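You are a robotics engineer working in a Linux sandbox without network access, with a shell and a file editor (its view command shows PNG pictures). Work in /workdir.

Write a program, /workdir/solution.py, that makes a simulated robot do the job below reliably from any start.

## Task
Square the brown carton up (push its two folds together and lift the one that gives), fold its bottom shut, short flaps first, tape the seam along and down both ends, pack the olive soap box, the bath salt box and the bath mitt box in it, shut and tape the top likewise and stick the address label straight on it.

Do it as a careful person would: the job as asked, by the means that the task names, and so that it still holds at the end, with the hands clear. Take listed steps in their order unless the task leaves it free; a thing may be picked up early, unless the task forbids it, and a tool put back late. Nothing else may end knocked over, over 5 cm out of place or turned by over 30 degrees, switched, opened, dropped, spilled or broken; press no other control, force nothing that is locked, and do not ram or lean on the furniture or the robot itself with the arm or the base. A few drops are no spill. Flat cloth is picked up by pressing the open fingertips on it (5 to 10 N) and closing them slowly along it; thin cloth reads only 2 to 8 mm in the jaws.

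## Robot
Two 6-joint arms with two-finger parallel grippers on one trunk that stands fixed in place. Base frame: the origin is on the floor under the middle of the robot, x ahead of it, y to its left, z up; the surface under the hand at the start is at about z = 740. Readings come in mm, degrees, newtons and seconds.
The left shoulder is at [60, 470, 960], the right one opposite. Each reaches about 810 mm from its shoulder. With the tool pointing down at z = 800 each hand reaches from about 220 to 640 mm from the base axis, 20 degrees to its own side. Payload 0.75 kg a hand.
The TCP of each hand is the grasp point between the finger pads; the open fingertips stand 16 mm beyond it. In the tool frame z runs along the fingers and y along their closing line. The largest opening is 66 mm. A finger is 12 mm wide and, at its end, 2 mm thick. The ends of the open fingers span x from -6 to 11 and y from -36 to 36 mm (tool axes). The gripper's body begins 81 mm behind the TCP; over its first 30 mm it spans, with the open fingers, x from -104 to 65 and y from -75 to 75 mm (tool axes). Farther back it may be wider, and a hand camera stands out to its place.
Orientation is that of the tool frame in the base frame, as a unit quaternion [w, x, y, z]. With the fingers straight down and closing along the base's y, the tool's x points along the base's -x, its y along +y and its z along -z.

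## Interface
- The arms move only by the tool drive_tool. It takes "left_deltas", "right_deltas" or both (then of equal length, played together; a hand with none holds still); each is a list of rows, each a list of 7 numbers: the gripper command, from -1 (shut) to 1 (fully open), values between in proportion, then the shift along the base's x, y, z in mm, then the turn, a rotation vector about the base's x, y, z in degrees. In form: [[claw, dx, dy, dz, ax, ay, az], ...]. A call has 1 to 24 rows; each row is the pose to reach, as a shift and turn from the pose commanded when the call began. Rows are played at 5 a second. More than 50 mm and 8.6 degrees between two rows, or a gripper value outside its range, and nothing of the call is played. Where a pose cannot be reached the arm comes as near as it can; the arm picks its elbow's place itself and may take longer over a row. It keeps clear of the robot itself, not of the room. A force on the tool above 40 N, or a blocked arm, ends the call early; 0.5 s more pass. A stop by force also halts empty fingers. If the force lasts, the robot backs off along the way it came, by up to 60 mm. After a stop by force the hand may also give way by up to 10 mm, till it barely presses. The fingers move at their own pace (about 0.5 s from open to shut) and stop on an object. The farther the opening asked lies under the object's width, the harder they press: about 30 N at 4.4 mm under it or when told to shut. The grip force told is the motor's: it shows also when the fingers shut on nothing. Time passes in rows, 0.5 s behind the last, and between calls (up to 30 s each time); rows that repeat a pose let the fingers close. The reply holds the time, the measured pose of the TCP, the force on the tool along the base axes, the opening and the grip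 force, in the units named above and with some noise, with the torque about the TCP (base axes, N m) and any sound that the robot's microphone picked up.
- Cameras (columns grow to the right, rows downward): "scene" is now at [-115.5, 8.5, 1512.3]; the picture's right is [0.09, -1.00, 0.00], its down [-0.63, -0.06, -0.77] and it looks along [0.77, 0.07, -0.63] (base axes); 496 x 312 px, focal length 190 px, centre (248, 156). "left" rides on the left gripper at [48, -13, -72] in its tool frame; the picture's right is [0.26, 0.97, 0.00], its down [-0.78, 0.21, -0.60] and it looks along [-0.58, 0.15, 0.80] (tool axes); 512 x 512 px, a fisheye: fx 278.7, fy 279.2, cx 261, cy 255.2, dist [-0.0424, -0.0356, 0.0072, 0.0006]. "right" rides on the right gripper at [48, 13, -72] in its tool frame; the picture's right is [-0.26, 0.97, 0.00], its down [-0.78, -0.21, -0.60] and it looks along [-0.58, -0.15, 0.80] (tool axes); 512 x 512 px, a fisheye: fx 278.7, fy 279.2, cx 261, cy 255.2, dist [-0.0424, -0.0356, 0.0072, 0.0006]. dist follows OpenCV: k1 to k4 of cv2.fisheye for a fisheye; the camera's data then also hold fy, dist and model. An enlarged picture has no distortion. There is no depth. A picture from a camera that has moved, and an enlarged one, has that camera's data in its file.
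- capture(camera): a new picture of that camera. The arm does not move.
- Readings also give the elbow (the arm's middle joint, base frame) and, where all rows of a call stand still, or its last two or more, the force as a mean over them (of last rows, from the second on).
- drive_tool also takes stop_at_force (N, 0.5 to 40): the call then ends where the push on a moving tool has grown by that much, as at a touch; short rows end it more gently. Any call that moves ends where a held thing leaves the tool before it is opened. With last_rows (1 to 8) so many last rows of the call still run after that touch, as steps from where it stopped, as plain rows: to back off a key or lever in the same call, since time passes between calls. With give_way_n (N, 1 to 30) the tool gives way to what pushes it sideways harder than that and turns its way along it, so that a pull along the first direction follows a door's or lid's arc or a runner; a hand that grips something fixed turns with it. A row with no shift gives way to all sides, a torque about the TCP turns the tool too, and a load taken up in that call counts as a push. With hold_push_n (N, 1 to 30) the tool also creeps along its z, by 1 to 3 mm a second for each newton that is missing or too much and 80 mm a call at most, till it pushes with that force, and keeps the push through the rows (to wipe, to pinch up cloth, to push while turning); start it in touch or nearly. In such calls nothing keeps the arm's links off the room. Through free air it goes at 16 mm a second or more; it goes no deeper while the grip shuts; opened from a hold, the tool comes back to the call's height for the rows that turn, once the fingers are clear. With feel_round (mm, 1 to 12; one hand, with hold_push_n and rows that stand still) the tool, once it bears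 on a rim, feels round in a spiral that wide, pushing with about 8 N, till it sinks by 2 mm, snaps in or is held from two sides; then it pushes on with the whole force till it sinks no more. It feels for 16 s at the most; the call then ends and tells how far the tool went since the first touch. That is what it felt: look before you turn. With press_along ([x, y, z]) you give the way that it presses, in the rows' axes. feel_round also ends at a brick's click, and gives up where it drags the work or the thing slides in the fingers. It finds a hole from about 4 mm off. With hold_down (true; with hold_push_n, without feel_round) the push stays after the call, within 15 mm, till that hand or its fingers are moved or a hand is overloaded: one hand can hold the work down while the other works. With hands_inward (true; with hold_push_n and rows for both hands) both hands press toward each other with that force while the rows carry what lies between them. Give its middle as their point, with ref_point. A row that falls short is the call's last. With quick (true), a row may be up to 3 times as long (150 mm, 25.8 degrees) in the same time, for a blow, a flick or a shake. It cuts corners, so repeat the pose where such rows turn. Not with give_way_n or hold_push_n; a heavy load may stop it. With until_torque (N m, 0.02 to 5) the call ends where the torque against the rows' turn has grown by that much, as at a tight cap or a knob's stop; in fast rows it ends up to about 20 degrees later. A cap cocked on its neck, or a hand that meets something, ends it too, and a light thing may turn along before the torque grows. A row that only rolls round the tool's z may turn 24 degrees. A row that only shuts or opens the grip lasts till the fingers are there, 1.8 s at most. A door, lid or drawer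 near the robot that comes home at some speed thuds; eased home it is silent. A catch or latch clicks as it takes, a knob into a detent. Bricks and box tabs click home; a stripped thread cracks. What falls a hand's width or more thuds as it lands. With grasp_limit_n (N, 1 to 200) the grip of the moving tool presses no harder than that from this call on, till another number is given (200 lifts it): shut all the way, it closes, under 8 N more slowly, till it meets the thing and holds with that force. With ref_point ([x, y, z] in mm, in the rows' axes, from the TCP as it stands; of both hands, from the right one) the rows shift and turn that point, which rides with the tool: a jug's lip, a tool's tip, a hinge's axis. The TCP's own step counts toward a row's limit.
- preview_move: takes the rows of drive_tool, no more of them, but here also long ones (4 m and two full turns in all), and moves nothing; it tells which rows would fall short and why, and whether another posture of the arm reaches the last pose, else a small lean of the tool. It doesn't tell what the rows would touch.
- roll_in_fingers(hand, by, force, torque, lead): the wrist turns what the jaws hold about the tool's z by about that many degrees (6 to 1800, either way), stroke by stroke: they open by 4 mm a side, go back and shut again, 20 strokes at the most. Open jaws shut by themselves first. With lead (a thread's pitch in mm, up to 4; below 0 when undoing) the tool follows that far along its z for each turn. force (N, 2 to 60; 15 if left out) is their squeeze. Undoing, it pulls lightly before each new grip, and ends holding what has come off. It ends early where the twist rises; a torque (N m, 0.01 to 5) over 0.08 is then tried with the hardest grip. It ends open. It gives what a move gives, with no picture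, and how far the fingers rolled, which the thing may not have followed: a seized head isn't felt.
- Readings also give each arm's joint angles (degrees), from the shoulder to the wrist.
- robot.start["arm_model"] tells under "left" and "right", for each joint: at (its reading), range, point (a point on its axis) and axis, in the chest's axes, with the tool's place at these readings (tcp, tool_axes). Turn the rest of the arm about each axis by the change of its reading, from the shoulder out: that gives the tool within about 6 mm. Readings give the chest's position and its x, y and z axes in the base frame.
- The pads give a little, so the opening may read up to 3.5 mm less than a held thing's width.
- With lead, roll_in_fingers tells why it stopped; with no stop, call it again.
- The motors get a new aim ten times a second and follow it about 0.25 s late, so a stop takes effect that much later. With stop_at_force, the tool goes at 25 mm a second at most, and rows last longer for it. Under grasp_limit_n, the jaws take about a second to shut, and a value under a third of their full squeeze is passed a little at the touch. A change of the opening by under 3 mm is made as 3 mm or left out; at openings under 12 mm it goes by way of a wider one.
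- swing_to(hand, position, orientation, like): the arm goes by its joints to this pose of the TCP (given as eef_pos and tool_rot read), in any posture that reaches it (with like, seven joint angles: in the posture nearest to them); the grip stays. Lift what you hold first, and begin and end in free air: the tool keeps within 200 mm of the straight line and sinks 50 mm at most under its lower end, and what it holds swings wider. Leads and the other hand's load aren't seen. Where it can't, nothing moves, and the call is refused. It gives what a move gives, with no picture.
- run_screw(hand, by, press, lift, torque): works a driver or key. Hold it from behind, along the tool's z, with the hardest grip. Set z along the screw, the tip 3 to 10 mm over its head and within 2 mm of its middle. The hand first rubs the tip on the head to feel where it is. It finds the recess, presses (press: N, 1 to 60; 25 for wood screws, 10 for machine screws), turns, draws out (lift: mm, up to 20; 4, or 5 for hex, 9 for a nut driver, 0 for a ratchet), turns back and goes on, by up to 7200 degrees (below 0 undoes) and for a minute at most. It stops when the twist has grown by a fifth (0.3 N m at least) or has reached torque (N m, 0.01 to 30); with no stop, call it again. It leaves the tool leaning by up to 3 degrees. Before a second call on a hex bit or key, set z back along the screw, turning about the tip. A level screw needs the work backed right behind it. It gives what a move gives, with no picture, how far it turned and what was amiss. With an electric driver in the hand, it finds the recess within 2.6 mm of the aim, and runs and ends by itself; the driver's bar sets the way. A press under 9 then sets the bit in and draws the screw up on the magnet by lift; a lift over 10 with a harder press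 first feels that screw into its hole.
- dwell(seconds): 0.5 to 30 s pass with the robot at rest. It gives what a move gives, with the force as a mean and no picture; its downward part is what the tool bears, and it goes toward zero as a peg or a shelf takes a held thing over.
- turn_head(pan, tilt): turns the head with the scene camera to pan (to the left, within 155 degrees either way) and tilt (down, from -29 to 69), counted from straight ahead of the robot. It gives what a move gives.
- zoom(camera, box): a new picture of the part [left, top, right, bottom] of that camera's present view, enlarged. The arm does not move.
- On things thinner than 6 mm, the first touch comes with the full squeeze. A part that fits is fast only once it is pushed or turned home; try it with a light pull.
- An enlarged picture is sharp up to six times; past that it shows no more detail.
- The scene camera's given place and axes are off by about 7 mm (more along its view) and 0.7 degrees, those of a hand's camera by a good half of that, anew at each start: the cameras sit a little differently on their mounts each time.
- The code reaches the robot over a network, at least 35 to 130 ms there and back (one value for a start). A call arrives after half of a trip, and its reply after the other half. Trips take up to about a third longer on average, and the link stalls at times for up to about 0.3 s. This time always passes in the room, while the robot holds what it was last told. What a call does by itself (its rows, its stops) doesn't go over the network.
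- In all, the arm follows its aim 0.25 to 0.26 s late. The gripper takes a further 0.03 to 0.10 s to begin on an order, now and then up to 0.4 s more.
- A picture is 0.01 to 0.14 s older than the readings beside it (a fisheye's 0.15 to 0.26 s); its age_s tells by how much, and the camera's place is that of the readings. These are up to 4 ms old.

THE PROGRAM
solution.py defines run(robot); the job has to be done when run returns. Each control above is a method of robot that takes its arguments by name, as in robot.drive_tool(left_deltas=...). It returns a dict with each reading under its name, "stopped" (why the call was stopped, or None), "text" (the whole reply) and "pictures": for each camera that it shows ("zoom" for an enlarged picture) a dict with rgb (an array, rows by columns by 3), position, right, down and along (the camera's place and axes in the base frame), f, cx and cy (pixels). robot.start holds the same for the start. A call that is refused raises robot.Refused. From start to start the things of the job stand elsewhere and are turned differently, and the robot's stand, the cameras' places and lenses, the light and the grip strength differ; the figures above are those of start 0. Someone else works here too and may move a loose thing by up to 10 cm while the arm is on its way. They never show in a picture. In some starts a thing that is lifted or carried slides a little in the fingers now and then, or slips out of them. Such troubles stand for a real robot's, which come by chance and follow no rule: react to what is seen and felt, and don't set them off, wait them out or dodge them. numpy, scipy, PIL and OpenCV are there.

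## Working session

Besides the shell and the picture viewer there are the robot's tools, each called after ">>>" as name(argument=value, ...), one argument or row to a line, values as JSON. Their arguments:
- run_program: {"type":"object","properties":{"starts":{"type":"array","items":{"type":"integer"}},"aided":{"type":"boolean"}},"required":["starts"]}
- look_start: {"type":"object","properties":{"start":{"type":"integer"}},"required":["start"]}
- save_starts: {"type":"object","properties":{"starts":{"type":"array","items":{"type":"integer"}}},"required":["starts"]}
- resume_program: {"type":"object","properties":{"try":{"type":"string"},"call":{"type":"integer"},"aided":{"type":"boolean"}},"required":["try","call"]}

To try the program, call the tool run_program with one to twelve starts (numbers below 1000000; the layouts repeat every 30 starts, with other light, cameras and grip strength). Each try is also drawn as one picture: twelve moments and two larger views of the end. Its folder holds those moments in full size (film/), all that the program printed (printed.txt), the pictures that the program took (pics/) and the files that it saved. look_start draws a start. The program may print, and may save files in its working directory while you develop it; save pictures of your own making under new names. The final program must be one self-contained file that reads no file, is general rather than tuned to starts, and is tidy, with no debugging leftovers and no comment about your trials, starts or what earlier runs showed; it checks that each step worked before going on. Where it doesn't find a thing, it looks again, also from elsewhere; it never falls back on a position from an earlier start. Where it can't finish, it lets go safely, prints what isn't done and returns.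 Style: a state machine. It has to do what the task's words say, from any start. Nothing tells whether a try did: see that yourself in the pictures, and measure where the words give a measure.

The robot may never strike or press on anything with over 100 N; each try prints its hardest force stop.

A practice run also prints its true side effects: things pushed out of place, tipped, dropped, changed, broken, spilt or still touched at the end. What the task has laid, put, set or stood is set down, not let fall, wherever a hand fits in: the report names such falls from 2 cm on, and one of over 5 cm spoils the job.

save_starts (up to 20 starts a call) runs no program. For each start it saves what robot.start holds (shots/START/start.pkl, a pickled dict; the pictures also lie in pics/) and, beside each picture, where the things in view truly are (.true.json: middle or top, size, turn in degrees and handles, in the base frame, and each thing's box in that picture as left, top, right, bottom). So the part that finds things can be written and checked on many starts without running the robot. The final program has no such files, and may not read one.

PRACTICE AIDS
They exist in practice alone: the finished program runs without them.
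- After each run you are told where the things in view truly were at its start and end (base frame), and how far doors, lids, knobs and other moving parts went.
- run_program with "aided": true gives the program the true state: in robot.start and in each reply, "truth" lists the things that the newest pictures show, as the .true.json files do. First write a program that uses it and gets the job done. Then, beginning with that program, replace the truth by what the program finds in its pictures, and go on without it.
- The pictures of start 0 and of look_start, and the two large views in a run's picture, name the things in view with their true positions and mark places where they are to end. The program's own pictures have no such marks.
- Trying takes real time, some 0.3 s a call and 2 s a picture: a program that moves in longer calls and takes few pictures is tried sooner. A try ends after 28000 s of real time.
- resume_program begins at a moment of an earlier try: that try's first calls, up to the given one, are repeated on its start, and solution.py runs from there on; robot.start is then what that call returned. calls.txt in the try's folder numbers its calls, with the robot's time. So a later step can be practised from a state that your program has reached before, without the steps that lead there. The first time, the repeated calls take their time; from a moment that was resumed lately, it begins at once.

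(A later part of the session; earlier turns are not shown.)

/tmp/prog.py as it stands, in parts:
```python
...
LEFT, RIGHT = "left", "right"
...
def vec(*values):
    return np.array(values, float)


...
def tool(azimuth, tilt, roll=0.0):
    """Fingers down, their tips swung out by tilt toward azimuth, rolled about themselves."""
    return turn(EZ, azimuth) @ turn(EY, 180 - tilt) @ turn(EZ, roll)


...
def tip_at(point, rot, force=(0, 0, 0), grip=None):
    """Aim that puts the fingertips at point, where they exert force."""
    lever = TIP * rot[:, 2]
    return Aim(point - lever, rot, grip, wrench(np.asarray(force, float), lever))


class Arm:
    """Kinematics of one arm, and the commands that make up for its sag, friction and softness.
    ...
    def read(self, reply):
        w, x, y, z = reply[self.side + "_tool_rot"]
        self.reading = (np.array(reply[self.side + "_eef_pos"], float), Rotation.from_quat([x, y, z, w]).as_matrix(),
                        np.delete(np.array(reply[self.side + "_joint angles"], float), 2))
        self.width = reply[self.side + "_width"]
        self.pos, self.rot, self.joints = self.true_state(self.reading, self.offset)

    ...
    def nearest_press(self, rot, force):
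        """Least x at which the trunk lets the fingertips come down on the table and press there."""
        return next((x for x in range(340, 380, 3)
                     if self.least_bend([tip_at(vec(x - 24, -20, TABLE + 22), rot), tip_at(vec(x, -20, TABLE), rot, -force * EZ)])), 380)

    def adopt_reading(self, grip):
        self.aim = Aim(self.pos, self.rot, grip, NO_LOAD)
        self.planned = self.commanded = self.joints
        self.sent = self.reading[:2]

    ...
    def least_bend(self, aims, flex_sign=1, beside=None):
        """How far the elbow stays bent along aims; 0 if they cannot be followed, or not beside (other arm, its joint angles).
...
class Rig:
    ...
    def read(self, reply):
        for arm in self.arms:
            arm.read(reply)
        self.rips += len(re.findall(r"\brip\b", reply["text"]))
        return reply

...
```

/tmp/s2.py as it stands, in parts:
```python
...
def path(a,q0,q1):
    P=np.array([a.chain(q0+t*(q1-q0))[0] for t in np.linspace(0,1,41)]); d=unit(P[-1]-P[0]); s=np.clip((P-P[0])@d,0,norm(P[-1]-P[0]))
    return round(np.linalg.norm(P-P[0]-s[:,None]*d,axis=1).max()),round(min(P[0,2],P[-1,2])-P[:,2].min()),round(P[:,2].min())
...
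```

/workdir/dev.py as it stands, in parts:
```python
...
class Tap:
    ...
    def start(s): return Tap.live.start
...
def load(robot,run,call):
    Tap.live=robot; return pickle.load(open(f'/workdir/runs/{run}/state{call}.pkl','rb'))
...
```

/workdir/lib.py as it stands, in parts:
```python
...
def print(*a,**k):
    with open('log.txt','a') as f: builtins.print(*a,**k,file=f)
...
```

```bash
cd /workdir; V=1 python3 tools/dry2.py 5 | grep -v "^\[" | cut -c1-200 | head; sed -n 35,62p tools/dry2.py | cut -c1-260; grep -n "    def lane" -A24 src/c_eye.py
```

```text
== calibrate @0
== survey @24
== slide_flat @24
   near C>leaf -4 tip (428,196,740) pt (546,196,740)
!! slide_flat C>leaf-4
== slide_flat @35
   near C>leaf -4 tip (428,196,740) pt (546,196,740)
!! slide_flat C>leaf-4
== raise_flap @35
offset [-0. -0. -0.  0.  0.  0.]
    def stuck_label(s,p): return p
    def held_gun(s,g,a): return g.slipped(float(os.environ.get('PIV',0))-g.pivot)
    def is_raised(s,c,f): return c.flaps[f]<-20
    def sight_hand(s,a): pass
    def calibrate(s):
        if not s.error.any():
            s.error+=1; r=np.random.default_rng(st_no+1000*int(os.environ.get('SEED',0)))
            for a in s.rig.arms: a.offset=r.normal(size=6)*OFFSET_SPREAD*float(os.environ.get('OFF',0))
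        return [20,20]
    def flat_carton(s):
        T=s.robot.truth; yaw=T['brown carton inside']['yaw']; c=vec(*T['brown carton back wall']['centre'])-140*heading(yaw); return Carton(vec(*c[:2],TABLE+CARD),turn(EZ,yaw))
    def gun(s): t=s.robot.truth['red tape gun']; return Gun(vec(*t['centre']),turn(EZ,t['yaw']))
    def box(s,kind): t=s.robot.truth[kind.name]; return Box(kind,vec(*t['centre'][:2],t['foot_top_z'][1]),t['yaw'])
    def label(s,**k): t=s.robot.truth['address label']; return Label(vec(*t['centre']),heading(t['yaw']+90))
    def lane(s,p): return Lane(EDGE[st_no],{5:545,11:595}.get(st_no,EDGE[st_no]+425),p,s.gun(),[s.box(k) for k in BOXES])
Tap.last=None
M.note=M.note_box=M.note_label=M.note_gun=lambda *a:None
def grid(x,y,z): return np.array([(a,b,c) for a in x for b in y for c in z],float)
L=np.linspace
from functools import lru_cache
from scipy.spatial.distance import cdist
def hand_points(arm,aim): return aim.pos+hand_local((aim.grip+1)*16.5 if aim.grip>-1 else 0,arm.sign)@aim.rot.T
@lru_cache(None)
def hand_local(h,sg):
    P=[grid((-6-t*20,6+t*24),(-h-2-t*32,-h,h,h+2+t*32),(-97*t,)) for t in L(0,1,7)]
    P+=[grid(L(-28,28,5),L(-66,66,13),(-97,-116,-135)),grid(L(-104,-55,3),(-22,0,22),(-97,-145)),grid((38,65),(0,26*sg),(-80,-105)),grid((-35,0,35),(-35,0,35),(-160,-190,-216))]
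    return np.vstack(P)+(0,0,TIP)
GUNP=np.vstack([[ROLL+52.5*heading(a)+z*EZ for a in range(0,360,20) for z in(-26,26)],grid(L(-153,-35,5),(-29,-7),(-15,15)),grid((125,150),(-63,-25),(-29,26))])
470:    def lane(self, pin):
471-        """The table's front edge, the foot of the leaflet that stands behind the work, and what lies on either side."""
472-        picture = self.overview()
473-        xs, ys = np.arange(204, 800, 2), np.arange(-450, 450, 6)
474-        table = picture.values(picture.colours["table"] * (picture.light > -0.35), grid(xs, ys)) > 0.5
475-        self.front = np.percentile(xs[cv2.erode(np.uint8(table), np.ones((1, 5)), anchor=(0, 0)).argmax(axis=1)], 30)
476-        white = np.uint8(picture.values(picture.colours["white"], grid(xs, ys)) > 0.5) * (np.abs(ys - 70) < 200)[:, None]
477-        board = cv2.morphologyEx(white, cv2.MORPH_OPEN, np.ones((5, 5))).any(axis=0) & (xs > 500)
478-        return Lane(self.front, xs[board][0] if board.any() else xs[-1], pin, self.gun(), [self.box(kind) for kind in BOXES])
```

>>> look_start(
  start=5,
)

```text
time_s: 0.0
left_eef_pos: [408.5, 416.0, 1089.0]
left_tool_rot: [-0.007, 0.0, 1.0, 0.001]
left_force: [-0.7, -0.3, 0.0]
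left_torque: [0.02, 0.04, 0.0]
left_width: 65.9
left_finger_force: 0.1
left_joint angles: [8.8, -0.5, 0.0, 85.1, 0.0, 96.2, 8.8]
left_elbow: [115.9, 460.9, 1261.1]
right_eef_pos: [350.6, -33.5, 958.3]
right_tool_rot: [-0.005, -0.004, 1.0, -0.006]
right_force: [-0.9, 0.0, 0.0]
right_torque: [-0.01, -0.01, 0.03]
right_width: 65.9
right_finger_force: 0.0
right_joint angles: [56.3, 36.8, 0.0, 54.4, 0.1, 89.7, 55.9]
right_elbow: [185.9, -280.9, 1165.1]
chest position: [0.0, 0.1, 959.8]
chest axes: [[1.0, 0.0, 0.0], [0.0, 1.0, 0.0], [0.0, 0.0, 1.0]]
head pan, tilt: [4.1, 47.0]
pictures: runs/091_start5/pics/000_scene.png, runs/091_start5/pics/000_right.png, runs/091_start5/pics/000_left.png
```

View /workdir/runs/091_start5/pics/000_scene.png

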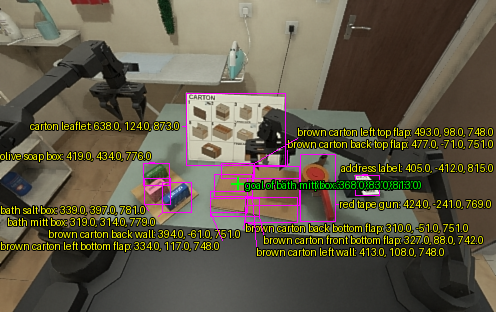

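```bash
cd /workdir; cat > /tmp/a.py <<'E'
import sys; sys.path.insert(0,'/workdir/tools')
from rec import *
import dev; dev.log=print
st=pickle.load(open('shots/5/start.pkl','rb'))
a=Arm(LEFT); a.read(st); a.adopt_reading(-1)
print('pin',a.nearest_press(tool(0,44,90),18))
# least x of the tip on the table for different hand poses
for y in (136,60,200):
  best=[]
  for tilt in (26,32,38,44,50):
    for aside in (0,-15,-30,-42,-54,-66,-80):
      for roll in (90,-90):
        rot=tool(aside,tilt,roll)
        x=next((x for x in range(270,380,3) if a.least_bend([tip_at(p,rot) for p in (vec(x,y,741),vec(x,y,831),vec(x+84,y,815))])>36),999)
        best.append((x,tilt,aside,roll))
  print(y,sorted(best)[:8]); print('  ',[b for b in sorted(best) if b[1]==44][:5])
E
python3 /tmp/a.py
```

```text
pin 352
136 [(270, 26, -80, -90), (270, 32, -80, -90), (270, 38, -80, -90), (270, 38, -66, -90), (270, 44, -80, -90), (270, 44, -66, -90), (270, 50, -80, -90), (276, 50, -66, -90)]
   [(270, 44, -80, -90), (270, 44, -66, -90), (306, 44, -42, -90), (321, 44, -80, 90), (321, 44, -30, -90)]
60 [(270, 26, -80, -90), (270, 26, -66, -90), (270, 26, -54, -90), (270, 32, -80, -90), (270, 38, -80, -90), (270, 44, -80, -90), (270, 50, -80, -90), (282, 26, -42, -90)]
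   [(270, 44, -80, -90), (285, 44, -66, -90), (306, 44, -42, -90), (321, 44, -80, 90), (321, 44, -30, -90)]
200 [(270, 26, -80, -90), (270, 32, -80, -90), (270, 32, -66, -90), (270, 38, -80, -90), (270, 38, -66, -90), (270, 44, -80, -90), (270, 44, -66, -90), (270, 50, -80, -90)]
   [(270, 44, -80, -90), (270, 44, -66, -90), (309, 44, -54, -90), (321, 44, -80, 90), (321, 44, -30, -90)]
```

```bash
cd /workdir && wc -l src/*.py && ls runs | tail -20
```

```text
   508 src/a_base.py
   270 src/b_model.py
   478 src/c_eye.py
  1135 src/c_job.py
  2391 total
083_start59
083_start7
084_start202029
084_start595219
084_start770562
084_start895488
085_start108281
085_start199203
085_start202029
085_start318433
085_start595219
085_start607626
085_start692404
085_start809200
086_start809200
087_start809200
088_start809200
089_start809200
090_start202029
091_start5
```

```bash
cd /workdir && grep -n "def " src/c_job.py
```

```text
29:def choose(arm, routes, beside=None, easy=EASY_BEND, flex_sign=1):
43:def is_parked(arm):
47:def crease_force(bend, radius):
51:def pitched(direction, pitch, bank, away):
56:def between(start, end, share, height=0.0):
65:    def __init__(self, robot):
76:    def step(self):
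89:    def attempt(self):
93:    def boxes_left(self):
96:    def tick(self, task):
102:    def let_go(self):
128:    def recover(self):
132:    def give_up(self):
136:    def lying_guesses(self):
140:    def review_squaring(self):
149:    def review_flaps(self):
166:    def review_taping(self):
171:    def review_turn(self):
178:    def review_packing(self):
188:    def park(self, *arms):
193:    def hover(self, arm, aim, height=110.0):
198:    def arrive(self, arm, aim, height=110.0):
202:    def withdraw(self, arm, back, up):
211:    def touch_down(self, arm, point, rot, table=False):
220:    def stand_back(self, expected, *flaps):
226:    def confirm_carton(self):
235:    def calibrate(self):
248:    def survey(self):
255:    def slide_flat(self):
281:    def bend_flap(self, goal, push, ajar):
298:        def arc(angle, radius, inward=0.0, onward=0.0):
319:    def raise_flap(self):
326:    def raise_flap_further(self):
330:    def shear(self, goal, hold=0):
337:        def pinning(rot):
345:        def overhang(rot):
359:        def arc(angle, radius, inward=0.0, onward=0.0):
367:        def lift(angle):
373:        def braced(route, pin=left.aim.load):
402:    def open_carton(self):
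408:    def carry_by_flap(self, flap, goal, lift):
415:        def route(splay, aside):
419:            def carried(share, height):
442:    def make_room(self):
451:    def square(self):
455:    def stand_up(self):
462:    def place_carton(self):
477:    def on_flap(self, flap, angle, radius, rot, shift):
486:    def seam(self):
493:    def long_flaps(self):
497:    def short_flaps(self):
500:    def flap_toward(self, direction):
503:    def short_fold(self, flap, goal, radii, leans, sideways, roll):
510:    def fold_short_flaps(self):
537:    def spread_long_flaps(self):
542:        def route(flap, lean, sideways):
546:            def beside(angle, push, height):
563:    def hand_over(self):
569:        def holding(lean):
592:    def fold_near_flap(self):
600:        def pose(angle, sideways, aside, clear=0.0):
638:    def fold_far_flap(self):
645:        def pose(angle, sideways, shift):
670:    def take_gun(self):
698:    def follow_gun(self):
704:    def clear_gun(self):
717:    def gun_lifted(self):
722:    def hold_flaps(self):
737:    def roller_at(self, along, height, lean, onward=0.0, down=0.0):
743:    def roller_lag(self):
746:    def gun_ready(self):
750:    def stick_on_wall(self, along, heights, lean, push):
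761:    def tape_first_end(self):
799:    def tape_seam(self):
823:    def tape_last_end(self):
835:    def cut_tape(self):
843:    def lay_gun_down(self):
856:    def return_gun(self):
863:    def check_tape(self):
876:    def turn_over(self):
882:        def route(inward, spot, swing, roll):
883:            def pose(share, height, clear=0.0, force=SQUEEZE, dip=8):
895:        def plans():
913:        def part(first, last, **options):
934:    def over_slot(self, z, aside, pitch, bank):
940:    def over_rim(self):
947:    def take_box(self):
977:    def set_box_in(self):
1008:    def label_place(self):
1013:    def label_pin(self, joints):
1022:    def take_label(self):
1027:        def taking(grasp):
1033:        def laying(grasp):
1037:        def easiest(route, aside, roll, sign):
1041:        def worth(plan):
1046:        def works(plan):
1077:    def lay_label(self):
1091:    def press_label(self):
1107:    def smooth_label(self):
1122:    def check_label(self):
1131:def run(robot):
```

```bash
cd /workdir && sed -n 1,480p src/c_job.py
```

```text
# ---------------------------------------------------------------- the job

PARKED = {LEFT: vec(250, 650, 1100), RIGHT: vec(250, -650, 1100)}
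# Fingertips, azimuth, tilt and roll of the right hand and the way that its wrist is bent; the left one mirrors them.
SHOWN_POSES = (((390, -260, 940), (70, 30, -10), 1), ((330, -120, 870), (110, 35, 100), 1), ((340, 30, 870), (130, 35, 100), 1),
               ((410, -20, 940), (80, 55, 100), 1), ((340, 20, 870), (130, 45, 180), 1), ((420, -210, 870), (120, 35, -170), 1),
               ((390, -170, 880), (50, 60, 10), 1), ((360, -240, 940), (80, 45, -100), 1), ((420, -250, 940), (60, 60, 180), -1),
               ((420, -150, 870), (120, 20, 160), -1))
TASKS = ("square the carton up", "fold the bottom shut", "tape the bottom", *(f"pack the {kind.name}" for kind in BOXES),
         "fold the top shut", "tape the top", "stick the label on")
END_NAMES = {BOTTOM: "bottom", TOP: "top"}
MOST_TRIES = {"slide_flat": 9, "raise_flap": 8, "fold_short_flaps": 6, "fold_near_flap": 7, "take_gun": 7, "place_carton": 6, "recover": 8, "review_squaring": 8, "review_flaps": 6, "give_up": 1}
SPRING_BACK, OVER_SQUARE, LEAST_SQUARE, LEAST_FOLD = 54.0, 138.0, 80.0, 35.0
CREASE_TORQUE, PIN_FORCE = 240.0, 18.0
TAPE_END, TAPE_PRESS, MOST_PIVOT = 55.0, 8.0, 13.0
# Pressed on a wall, the gun gives toward the far flap by about so much.
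WALL_DRIFT = 6.0
# The roller runs ahead by so much for each millimetre that the gun's handle pries the jaws apart.
PRYING = 15.0
SQUEEZE, SQUEEZE_OFFSET = 6.5, 29.0
GRIP_DEPTH, BOX_SQUEEZE, BOX_WEIGHT = 13.0, 12.0, 1.5
PICK_TILTS = [(3, 0), (12, 0), (20, 0), (10, 8), (20, 8), (30, 0), (30, 8), (10, 16), (20, 16), (30, 16), (40, 8), (20, 24), (35, 24)]
LABEL_PITCHES, LABEL_ASIDES = (33, 42, 25, 50, 58), (18, 10, 25, 5, 0, 32)
CARRY_TILTS = [(3, 0), (8, 5), (12, 10), (16, 15), (20, 20), (26, 25)]


def choose(arm, routes, beside=None, easy=EASY_BEND, flex_sign=1):
    """The first route that the arm follows with ease, or else the one that stretches it least."""
    best, most = None, LEAST_BEND
    for route in routes:
        bend = arm.least_bend(route, flex_sign, beside)
        if bend >= easy:
            return route
        if bend > most:
            best, most = route, bend
    if best is None:
        raise Trouble(f"the work is out of the {arm.side} arm's reach")
    return best


def is_parked(arm):
    return norm(arm.aim.pos - PARKED[arm.side]) < 30


def crease_force(bend, radius):
    return CREASE_TORQUE / radius * float(np.clip(bend / SPRING_BACK, 0, 1))


def pitched(direction, pitch, bank, away):
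    """Fingers down, their tips swung by pitch along direction and by bank to the side that lies toward away."""
    return turn(direction, bank * np.sign(np.cross(EZ, direction) @ away)) @ tool(bearing(direction), pitch)


def between(start, end, share, height=0.0):
    """Turn and new middle of a carton on its way from start to end."""
    return (turn_by(share * turn_between(start.axes, end.axes)),
            start.middle + share * (end.middle - start.middle) + height * EZ)


class Job:
    """The state machine: each state is a method that does one step, checks it and names the next."""

    def __init__(self, robot):
        self.rig = Rig(robot)
        self.left, self.right = self.rig.arms
        self.eye = Eye(self.rig)
        self.carton = self.lane = self.gun = self.held = self.way_back = self.label_grasp = self.label_sign = None
        self.end = BOTTOM
        self.to_do, self.doubtful = list(TASKS), []
        self.roller_trim = np.zeros(3)
        self.tries = Counter()
        self.state = self.review = "calibrate"

    def step(self):
        state = self.state
        self.tries[state, len(self.to_do)] += 1
        try:
            if self.attempt > MOST_TRIES.get(state, 4):
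                self.state = "give_up"
            else:
                self.state = getattr(self, state)()
        except (Trouble, self.rig.robot.Refused) as trouble:
            print(f"{state.replace('_', ' ')}: {trouble}")
            self.state = None if state == "give_up" else "recover"

    @property
    def attempt(self):
        return self.tries[self.state, len(self.to_do)]

    @property
    def boxes_left(self):
        return [kind for kind in BOXES if f"pack the {kind.name}" in self.to_do]

    def tick(self, task):
        if task in self.to_do:
            self.to_do.remove(task)

    # ------------------------------------------------------------ when something goes wrong

    def let_go(self):
        """Put down what is held, and take both hands out of the way."""
        rig, (held, arms) = self.rig, self.held or (None, ())
        if held == "gun" and self.right.width > 10:
            with suppress(Trouble):
                self.clear_gun()
            self.lay_gun_down()
        elif held == "label":
            rig.grip(self.right, jaws(10))
        elif held == "box" and self.left.width > 10:
            rig.go(self.left, Aim(np.append(self.left.pos[:2], max(self.left.pos[2], self.way_back[0].pos[2]))), *self.way_back, step=14)
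            rig.grip(self.left, OPEN, grasp_limit_n=200)
        elif held == "carton":
            if len(arms) > 1 or arms[0].width > 0.8:
                rig.lower(arms, min(arm.tip[2] for arm in arms) - TABLE - 25, step=6)
            rig.move({arm: Aim(grip=jaws(arm.width + 20), load=NO_LOAD) for arm in arms}, pause=4)
        self.held = None
        rig.move({arm: Aim(load=NO_LOAD) for arm in rig.arms}, grasp_limit_n=200)
        for arm in rig.arms:
            if not is_parked(arm):
                for up in (970 - arm.tip[2], 60, 0) * int(arm.tip[2] < 1100):
                    with suppress(Trouble):
                        self.withdraw(arm, 60, max(up, 0))
                        break
        self.park(*rig.arms)

    def recover(self):
        self.let_go()
        return self.review

    def give_up(self):
        print("Not done: " + ", ".join(self.doubtful + self.to_do))
        self.let_go()

    def lying_guesses(self):
        lying = replace(self.carton, origin=(TABLE + CARD) * EZ, axes=turn(EZ, -90))
        return [replace(lying, shear=shear).moved(self.carton.middle, 0) for shear in (2, 38, 90)]

    def review_squaring(self):
        """Go on from how the carton lies or stands."""
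        standing = replace(self.carton, shear=90).standing(self.carton.middle, WORK_HEADING, bottom_up=True)
        self.carton = self.eye.likeliest([*self.lying_guesses(), standing])
        self.carton = self.eye.carton(self.carton, BACK_BOTTOM)
        if self.carton.shear < 10:
            return "slide_flat"
        return "place_carton" if not self.carton.lying else "stand_up" if self.carton.shear > LEAST_SQUARE else "make_room"

    def review_flaps(self):
        """Go on from how far the flaps are folded."""
        near, far = (self.flap_toward(side * self.seam[2]) for side in (-1, 1))
        raised = -40.0 * (far == BACK_BOTTOM)
        guesses = [self.carton.with_flaps({**dict.fromkeys(self.short_flaps, short), near: near_angle, far: far_angle})
                   for short, near_angle, far_angle in ((0, 0, raised), (65, 0, raised), (87, 50, raised), (87, 50, 50), (90, 90, 90))]
        self.carton = self.eye.likeliest(guesses + self.lying_guesses() * (self.end == BOTTOM), near, far)
        if self.carton.lying:
            self.review = "review_squaring"
            return self.review
        if self.carton.flaps[far] > LEAST_FOLD:
            return "take_gun"
        if self.carton.flaps[near] > LEAST_FOLD:
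            return "fold_near_flap"
        self.carton = self.eye.carton(self.carton, *self.short_flaps)
        return "place_carton"

    def review_taping(self):
        """Go on from where the carton stands, be its flaps down or sprung up."""
        self.carton = self.eye.likeliest([self.carton.with_flaps(dict.fromkeys(self.long_flaps, angle)) for angle in (50.0, 90.0)])
        return "take_gun"

    def review_turn(self):
        """Go on from which end of the carton is up."""
        spot, direction = self.carton.middle, bearing(self.seam[1])
        self.carton = self.eye.likeliest([self.carton.standing(spot, direction, bottom_up) for bottom_up in (True, False)])
        self.end = TOP if self.carton.axes[2, 1] > 0 else BOTTOM
        return "place_carton" if self.end == TOP else "turn_over"

    def review_packing(self):
        """Go on from which boxes are in the carton."""
        self.carton = self.eye.likeliest([self.carton])
        for kind in self.boxes_left:
            if self.eye.shows_inside(self.carton, kind):
                self.tick(f"pack the {kind.name}")
        return "place_carton"

    # ------------------------------------------------------------ moves that several states use

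    def park(self, *arms):
        for arm in arms:
            if not is_parked(arm):
                self.rig.swing(arm, Aim(PARKED[arm.side], tool(0, 0), load=NO_LOAD))

    def hover(self, arm, aim, height=110.0):
        """Swing in above aim, as high as the arm reaches."""
        options = [replace(aim, pos=aim.pos + EZ * height * share) for share in (1, 0.8, 0.6, 0.4, 0.2)]
        self.rig.swing(arm, max(options, key=lambda above: min(arm.least_bend([above, aim]), EASY_BEND)))

    def arrive(self, arm, aim, height=110.0):
        self.hover(arm, aim, height)
        self.rig.go(arm, aim)

    def withdraw(self, arm, back, up):
        """Draw the hand back along its fingers and up, less far up where the arm would be stretched."""
        rig = self.rig
        away = arm.aim.pos - back * arm.aim.rot[:, 2]
        homeward = unit((arm.shoulder - away) * (1, 1, 0))
        rig.go(arm, *choose(arm, ([Aim(arm.aim.pos - 25 * arm.aim.rot[:, 2] + 8 * EZ + inward / 4 * homeward, load=NO_LOAD),
                                   Aim(away + up * EZ + inward * homeward)]
                                  for inward in (0, 15, 30, 45, 60)), flex_sign=1 if arm.planned[4] > 0 else -1), step=14)

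    def touch_down(self, arm, point, rot, table=False):
        """Lower the shut fingertips onto a level face at point; returns the height that they read there."""
        self.rig.go(arm, tip_at(point + 9 * EZ, rot), tip_at(point + 5 * EZ, rot))
        if not self.rig.lower([arm], 21):
            raise Trouble("the fingers found no surface")
        if table and abs(arm.tip[2] - TABLE) < 7:
            self.eye.note_touch(arm, TABLE + 0.5)
        return arm.tip[2]

    def stand_back(self, expected, *flaps):
        """Take the hands out of the view, and see how the carton has come to stand."""
        self.carton = expected
        self.park(*self.rig.arms)
        self.carton = self.eye.carton(expected, *flaps)

    def confirm_carton(self):
        """Look once more with the hands poised: someone may have moved the carton meanwhile."""
        seen, _ = self.eye.nearest(self.carton)
        if not seen.is_near(self.carton, 12, 6):
            self.carton = seen
            raise Trouble("the carton is not where it was")

    # ------------------------------------------------------------ squaring up

    def calibrate(self):
        """Each hand shows its open fingers to the head camera in several postures."""
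        self.park(self.left, self.right)
        self.eye.face(0)
        for arm in self.rig.arms:
            for point, (azimuth, tilt, roll), flex_sign in SHOWN_POSES:
                self.rig.swing(arm, tip_at(vec(*point) * (1, arm.sign, 1), tool(arm.sign * azimuth, tilt, arm.sign * roll)), flex_sign)
                self.eye.sight_hand(arm)
            self.park(arm)
        if min(self.eye.calibrate()) < 10:
            raise Trouble("the fingers are not plain to see")
        return "survey"

    def survey(self):
        self.review = "survey"
        self.lane = self.eye.lane(self.left.nearest_press(tool(0, 44, 90), PIN_FORCE))
        self.carton = self.eye.flat_carton()
        self.review = "review_squaring"
        return "slide_flat"

    def slide_flat(self):
        """Draw the flat carton to where both hands can work on it."""
        rig, carton, goal = self.rig, self.carton, self.lane.flat_place(self.carton)
        if goal is None or self.attempt % 4 == 0:
            return "raise_flap"
        routes = {}
        for arm, along in ((self.left, -35), (self.right, 175)):
            spot = carton.point(along, 0, 8)
            path = [middle + spin @ (spot - carton.middle)
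                    for spin, middle in (between(carton, goal, share) for share in np.linspace(0, 1, 6))]
            toward = bearing(path[3] - arm.shoulder)
            routes[arm] = choose(arm, ([tip_at(p, tool(toward, tilt, 90), grip=SHUT) for p in path]
                                        for tilt in (12, 22, 32, 40, 46)))
        for arm, route in routes.items():
            self.arrive(arm, replace(route[0], pos=route[0].pos + 20 * EZ))
            self.confirm_carton()
            drop = self.touch_down(arm, route[0].pos + TIP * route[0].rot[:, 2], route[0].rot) - TABLE - 11.5
            pull = 3 * unit(route[-1].pos - route[0].pos)
            routes[arm] = [replace(aim, pos=aim.pos + drop * EZ, load=wrench(min(i, 1) * pull - 7 * EZ))
                           for i, aim in enumerate(route)]
        rig.move(routes, step=8, pause=2)
        rig.relax(*rig.arms)
        rig.move({arm: Aim(arm.pos + 70 * EZ) for arm in rig.arms})
        self.stand_back(replace(goal, flaps=carton.flaps))
        return "slide_flat"

    def bend_flap(self, goal, push, ajar):
        """Hold the flat carton down and bend its upper bottom flap up: by its edge, or from below if it is ajar."""
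        rig, left, right, carton = self.rig, self.left, self.right, self.carton
        _, v, _ = carton.axes.T
        hold, = choose(right, ([tip_at(spot, tool(bearing(spot - right.shoulder) + 25, tilt), grip=SHUT)]
                               for spot in (carton.point(along, 5, 20) for along in (80, 110, 140))
                               for tilt in (35, 42, 48, 54)))
        self.arrive(right, hold)
        self.confirm_carton()
        self.touch_down(right, hold.pos + TIP * hold.rot[:, 2] - 11.5 * EZ, hold.rot)
        rig.press(right, -23 * EZ)

        hinge = carton.point(60, -HEIGHT / 2, 0)
        beside = hinge - (FLAP + 14) * v - CARD * EZ
        rot = choose(left, ([tip_at(point, tool(bearing(v) + aside, tilt, roll)) for point in (beside, beside + 90 * EZ, hinge + FLAP * EZ)]
                            for roll in (90, -90) for aside in (0, -15, -30, -42, -54) for tilt in (44, 38, 32)))[0].rot

        def arc(angle, radius, inward=0.0, onward=0.0):
            out, on = sin(angle) * EZ - cos(angle) * v, sin(angle) * v + cos(angle) * EZ
            return tip_at(hinge + 5.6 * EZ + radius * out, rot, onward * on - inward * out)

        self.arrive(left, tip_at(beside + 18 * EZ, rot, grip=SHUT))
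        if ajar:
            rig.go(left, arc(8, FLAP + 12), arc(12, FLAP - 8), step=5)
        else:
            hinge[2] = self.touch_down(left, beside + 1.4 * EZ, rot, table=True) - 1.4
            rig.go(left, tip_at(hinge - (FLAP + 12) * v + 8 * EZ, rot), step=4)
            rig.settle(left, tolerance=1.5)
            rig.go(left, tip_at(hinge - (FLAP - 6) * v + 8 * EZ, rot), tip_at(hinge - (FLAP - 6) * v + 8 * EZ, rot, 3 * v),
                   tip_at(hinge - (FLAP - 6) * v + 3.6 * EZ, rot, 3 * v), step=3)
            hinge += v * ((left.tip - hinge) @ v + FLAP - 1)
        rig.go(left, *(arc(a, FLAP - 5, 4, min(push, a / 4)) for a in (6, 15, 25, 35, 45, 60, 75, goal)[2 * ajar:]), step=4)
        rig.go(left, *(arc(a, FLAP - 9) for a in (75, 60, 45, 30)), step=7)
        rig.go(left, arc(25, FLAP + 16))
        rig.relax(right)
        rig.move({right: Aim(right.aim.pos + 90 * EZ), left: Aim(left.aim.pos + 60 * EZ)})
        self.stand_back(carton.with_flaps({BACK_BOTTOM: -41.0}), BACK_BOTTOM)

    def raise_flap(self):
        """Bare the lower bottom flap, by which the carton can then be pinned."""
        if self.eye.is_raised(self.carton, BACK_BOTTOM):
            return "open_carton" if self.carton.flaps[BACK_BOTTOM] < -LEAST_FOLD else "raise_flap_further"
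        self.bend_flap(90, 4, ajar=False)
        return "raise_flap"

    def raise_flap_further(self):
        self.bend_flap(102, 7, ajar=True)
        return "open_carton"

    def shear(self, goal, hold=0):
        """Pin the front flap, push the right fold toward the left one and lift it, till the walls stand at goal."""
        rig, left, right, carton = self.rig, self.left, self.right, self.carton
        u, v, _ = carton.axes.T
        flat = carton.shear < 10
        spot = carton.point(62 if flat else 5, -HEIGHT / 2 - FLAP + 10, 1.4)

        def pinning(rot):
            """The fingertips dig into the card, so they are twisted out of it and drawn off its edge."""
            upright, twisted = turn(np.cross(EZ, v), 7) @ rot, rolled(rot, -28 * np.sign(rot[2, 1]))
            return [tip_at(spot - 24 * v + 90 * EZ, rot), tip_at(spot - 24 * v + 22 * EZ, rot, grip=SHUT),
                    tip_at(spot, rot, -PIN_FORCE * EZ), tip_at(spot, rot, -6 * EZ), tip_at(spot, twisted, -6 * EZ),
                    tip_at(spot + 2 * EZ, twisted), tip_at(spot + 5 * EZ, rot, grip=jaws(12)), tip_at(spot + 5 * EZ - 16 * v, upright),
                    tip_at(spot + 22 * EZ - 24 * v, upright), tip_at(spot + 232 * EZ - 34 * v, upright)]

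        def overhang(rot):
            """How far the hand reaches over the fingertips, where the raised flap has to pass."""
            return max(((HAND_CORNERS - TIP * EZ) @ rot.T @ v).max(), -18) * flat

        rots = [tool(bearing(v) + aside, tilt, roll) for roll in (90, -90) for aside in (0, -12, -22, -32, -42, -52, -60) for tilt in (47, 44, 41, 38)]
        before = choose(left, map(pinning, sorted(rots, key=overhang)), easy=48 if flat else EASY_BEND)[1]
        print("  pin", round(spot[0]), round(overhang(before.rot)))
        self.arrive(left, before)
        self.confirm_carton()
        spot[2] = self.touch_down(left, spot, before.rot)
        rig.press(left, -PIN_FORCE * EZ)

        hinge = carton.point(LENGTH / 2, -34 if flat else -20, 0)

        def arc(angle, radius, inward=0.0, onward=0.0):
            out, on = cos(angle) * u + sin(angle) * EZ, cos(angle) * EZ - sin(angle) * u
            toward = np.interp(angle, (10, 90), (bearing(-u), bearing(hinge - right.shoulder) + 15))
            rot = tool(toward, np.interp(angle, (2, 12, 60, 140), (7, 18, 35, 55) if flat else (42, 42, 42, 55)), 90)
            return tip_at(hinge + radius * out, rot, onward * on - inward * out, SHUT)

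        push = 7 + 2 * self.attempt

        def lift(angle):
            if not flat:
                return arc(angle - np.interp(angle, (50, 80), (5, 2)), WIDTH - 12, np.interp(angle, (25, 70), (2, 0)), 3)
            radius, inward, onward = (np.interp(angle, (25, 70), ends) for ends in ((WIDTH, WIDTH - 12), (push, 0), (2, 3)))
            return arc(angle - np.interp(angle, (0, 60), (0, 2)), radius, inward, onward)

        def braced(route, pin=left.aim.load):
            return {right: route, left: [Aim(load=pin + wrench(0.4 * flat * max(-aim.load[:3] @ u - 3, 0) * u)) for aim in route]}

        if flat:
            start = arc(0, WIDTH + 13)
            self.arrive(right, replace(start, pos=start.pos + 10 * EZ))
            hinge[2] = self.touch_down(right, hinge + (WIDTH + 13) * u - CARD * EZ, start.rot, table=True) + CARD
            rig.go(right, arc(0.4, WIDTH + 12), step=4)
            rig.settle(right)
            rig.go(right, arc(0.4, WIDTH), arc(0.4, WIDTH, 6), step=4)
            hinge += u * np.clip((right.tip - hinge) @ u - WIDTH - 2, -10, 10)
            rig.move(braced([arc(0.4, WIDTH, push), lift(5), lift(10)]), step=4)
        else:
            self.arrive(right, arc(carton.shear - 12, WIDTH + 24 if carton.shear < 60 else WIDTH - 12))
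            rig.go(right, arc(carton.shear - 11, WIDTH - 12), step=8)
        rig.move(braced([lift(a) for a in np.linspace(max(carton.shear, 10), goal, 12)[1:]]), step=7, pause=2)
        if hold:
            rig.wait(hold)
        note(self, "pushed")
        rest = goal - SPRING_BACK
        rig.go(right, *(arc(a, WIDTH - 10) for a in np.linspace(goal, rest - 14, 6)[1:]), arc(rest - 14, WIDTH + 25), step=14)
        *loosening, drawn, clear, high = pinning(before.rot)[3:]
        rig.go(left, *loosening, pause=2)
        rig.go(left, drawn, clear, step=8)
        rig.move({right: Aim(right.aim.pos + 70 * EZ), left: high})
        if flat:
            self.eye.calibrate()
        self.stand_back(replace(carton, shear=rest), BACK_BOTTOM)

    def open_carton(self):
        self.shear(98)
        if self.carton.shear < 20:
            raise Trouble("the carton has stayed flat")
        return "make_room"

    def carry_by_flap(self, flap, goal, lift):
        """Take the carton by a long flap and set it down as goal."""
        rig, left, carton = self.rig, self.left, self.carton
        hinge, along, out, normal = carton.flap_frame(flap)
        u = unit(along) * np.sign(along @ (hinge - left.shoulder))
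        hinge = hinge + u * ((carton.middle - hinge) @ u)

        def route(splay, aside):
            rot = tool_along(-out * cos(splay) + u * sin(splay), normal)
            point = hinge + 45 * out - aside * u

            def carried(share, height):
                spin, middle = between(carton, goal, share, height)
                return Aim(middle + spin @ (point - carton.middle), spin @ rot, SHUT)

            return [Aim(point - 55 * rot[:, 2], rot, jaws(46), NO_LOAD), Aim(point),
                    *(carried(share, lift) for share in np.linspace(0, 1, 7)), carried(1, min(lift, 8)), carried(1, -2)]

        before, grasp, *carried = choose(left, (route(splay, aside) for aside in (0, 25, 50)
                                                         for splay in (15, 8, 25, 0, 35)))
        self.arrive(left, before, 70)
        self.confirm_carton()
        rig.go(left, grasp, step=14)
        rig.grip(left, SHUT)
        if not 0.8 < left.width < 8:
            raise Trouble("the flap is not between the fingers")
        self.held = "carton", [left]
        rig.go(left, *carried[:-2], step=18, swivel=5)
        note(self, "carried")
        rig.go(left, *carried[-2:], step=6)
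        rig.grip(left, jaws(30))
        self.held = None
        rig.shift(left, -55 * left.aim.rot[:, 2], step=14)

    def make_room(self):
        goal = replace(self.carton, origin=self.lane.squaring_place(), axes=turn(EZ, -90))
        if self.carton.is_near(goal, 15 * self.attempt, 5 * self.attempt):
            return "square"
        self.carry_by_flap(BACK_BOTTOM, goal, 25)
        self.rig.shift(self.left, 40 * EZ)
        self.stand_back(goal)
        return "make_room"

    def square(self):
        self.shear(OVER_SQUARE, hold=28)
        return "stand_up" if self.carton.shear > LEAST_SQUARE else "make_room"

    def stand_up(self):
        self.tick("square the carton up")
        goal = self.carton.standing(*self.lane.taping_place(), bottom_up=True)
        self.carry_by_flap(BACK_BOTTOM, goal, 70)
        self.stand_back(goal, BACK_BOTTOM)
        return "place_carton"

    def place_carton(self):
        """Slide the standing carton by its far flap to where the next step is within reach."""
        packing = self.end == TOP and self.boxes_left
        self.review = "review_packing" if packing else "review_flaps"
        spot, direction = self.lane.packing_place() if self.end == TOP else self.lane.taping_place()
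        _, run, across = self.seam
        goal = self.carton.moved(spot, wrap(direction - bearing(run), 180))
        if self.carton.is_near(goal, 10 + 4 * self.attempt, 4 + 2 * self.attempt):
            return "take_box" if packing else "fold_short_flaps"
        self.carry_by_flap(self.flap_toward(across), goal, 2)
        self.stand_back(goal)
        return "place_carton"

    # ------------------------------------------------------------ shutting

    def on_flap(self, flap, angle, radius, rot, shift):
        """Aim with the shut fingertips on a flap's outside, when it is folded by angle."""
        bent = self.carton.with_flaps({flap: angle})
        hinge, _, out, normal = bent.flap_frame(flap)
```

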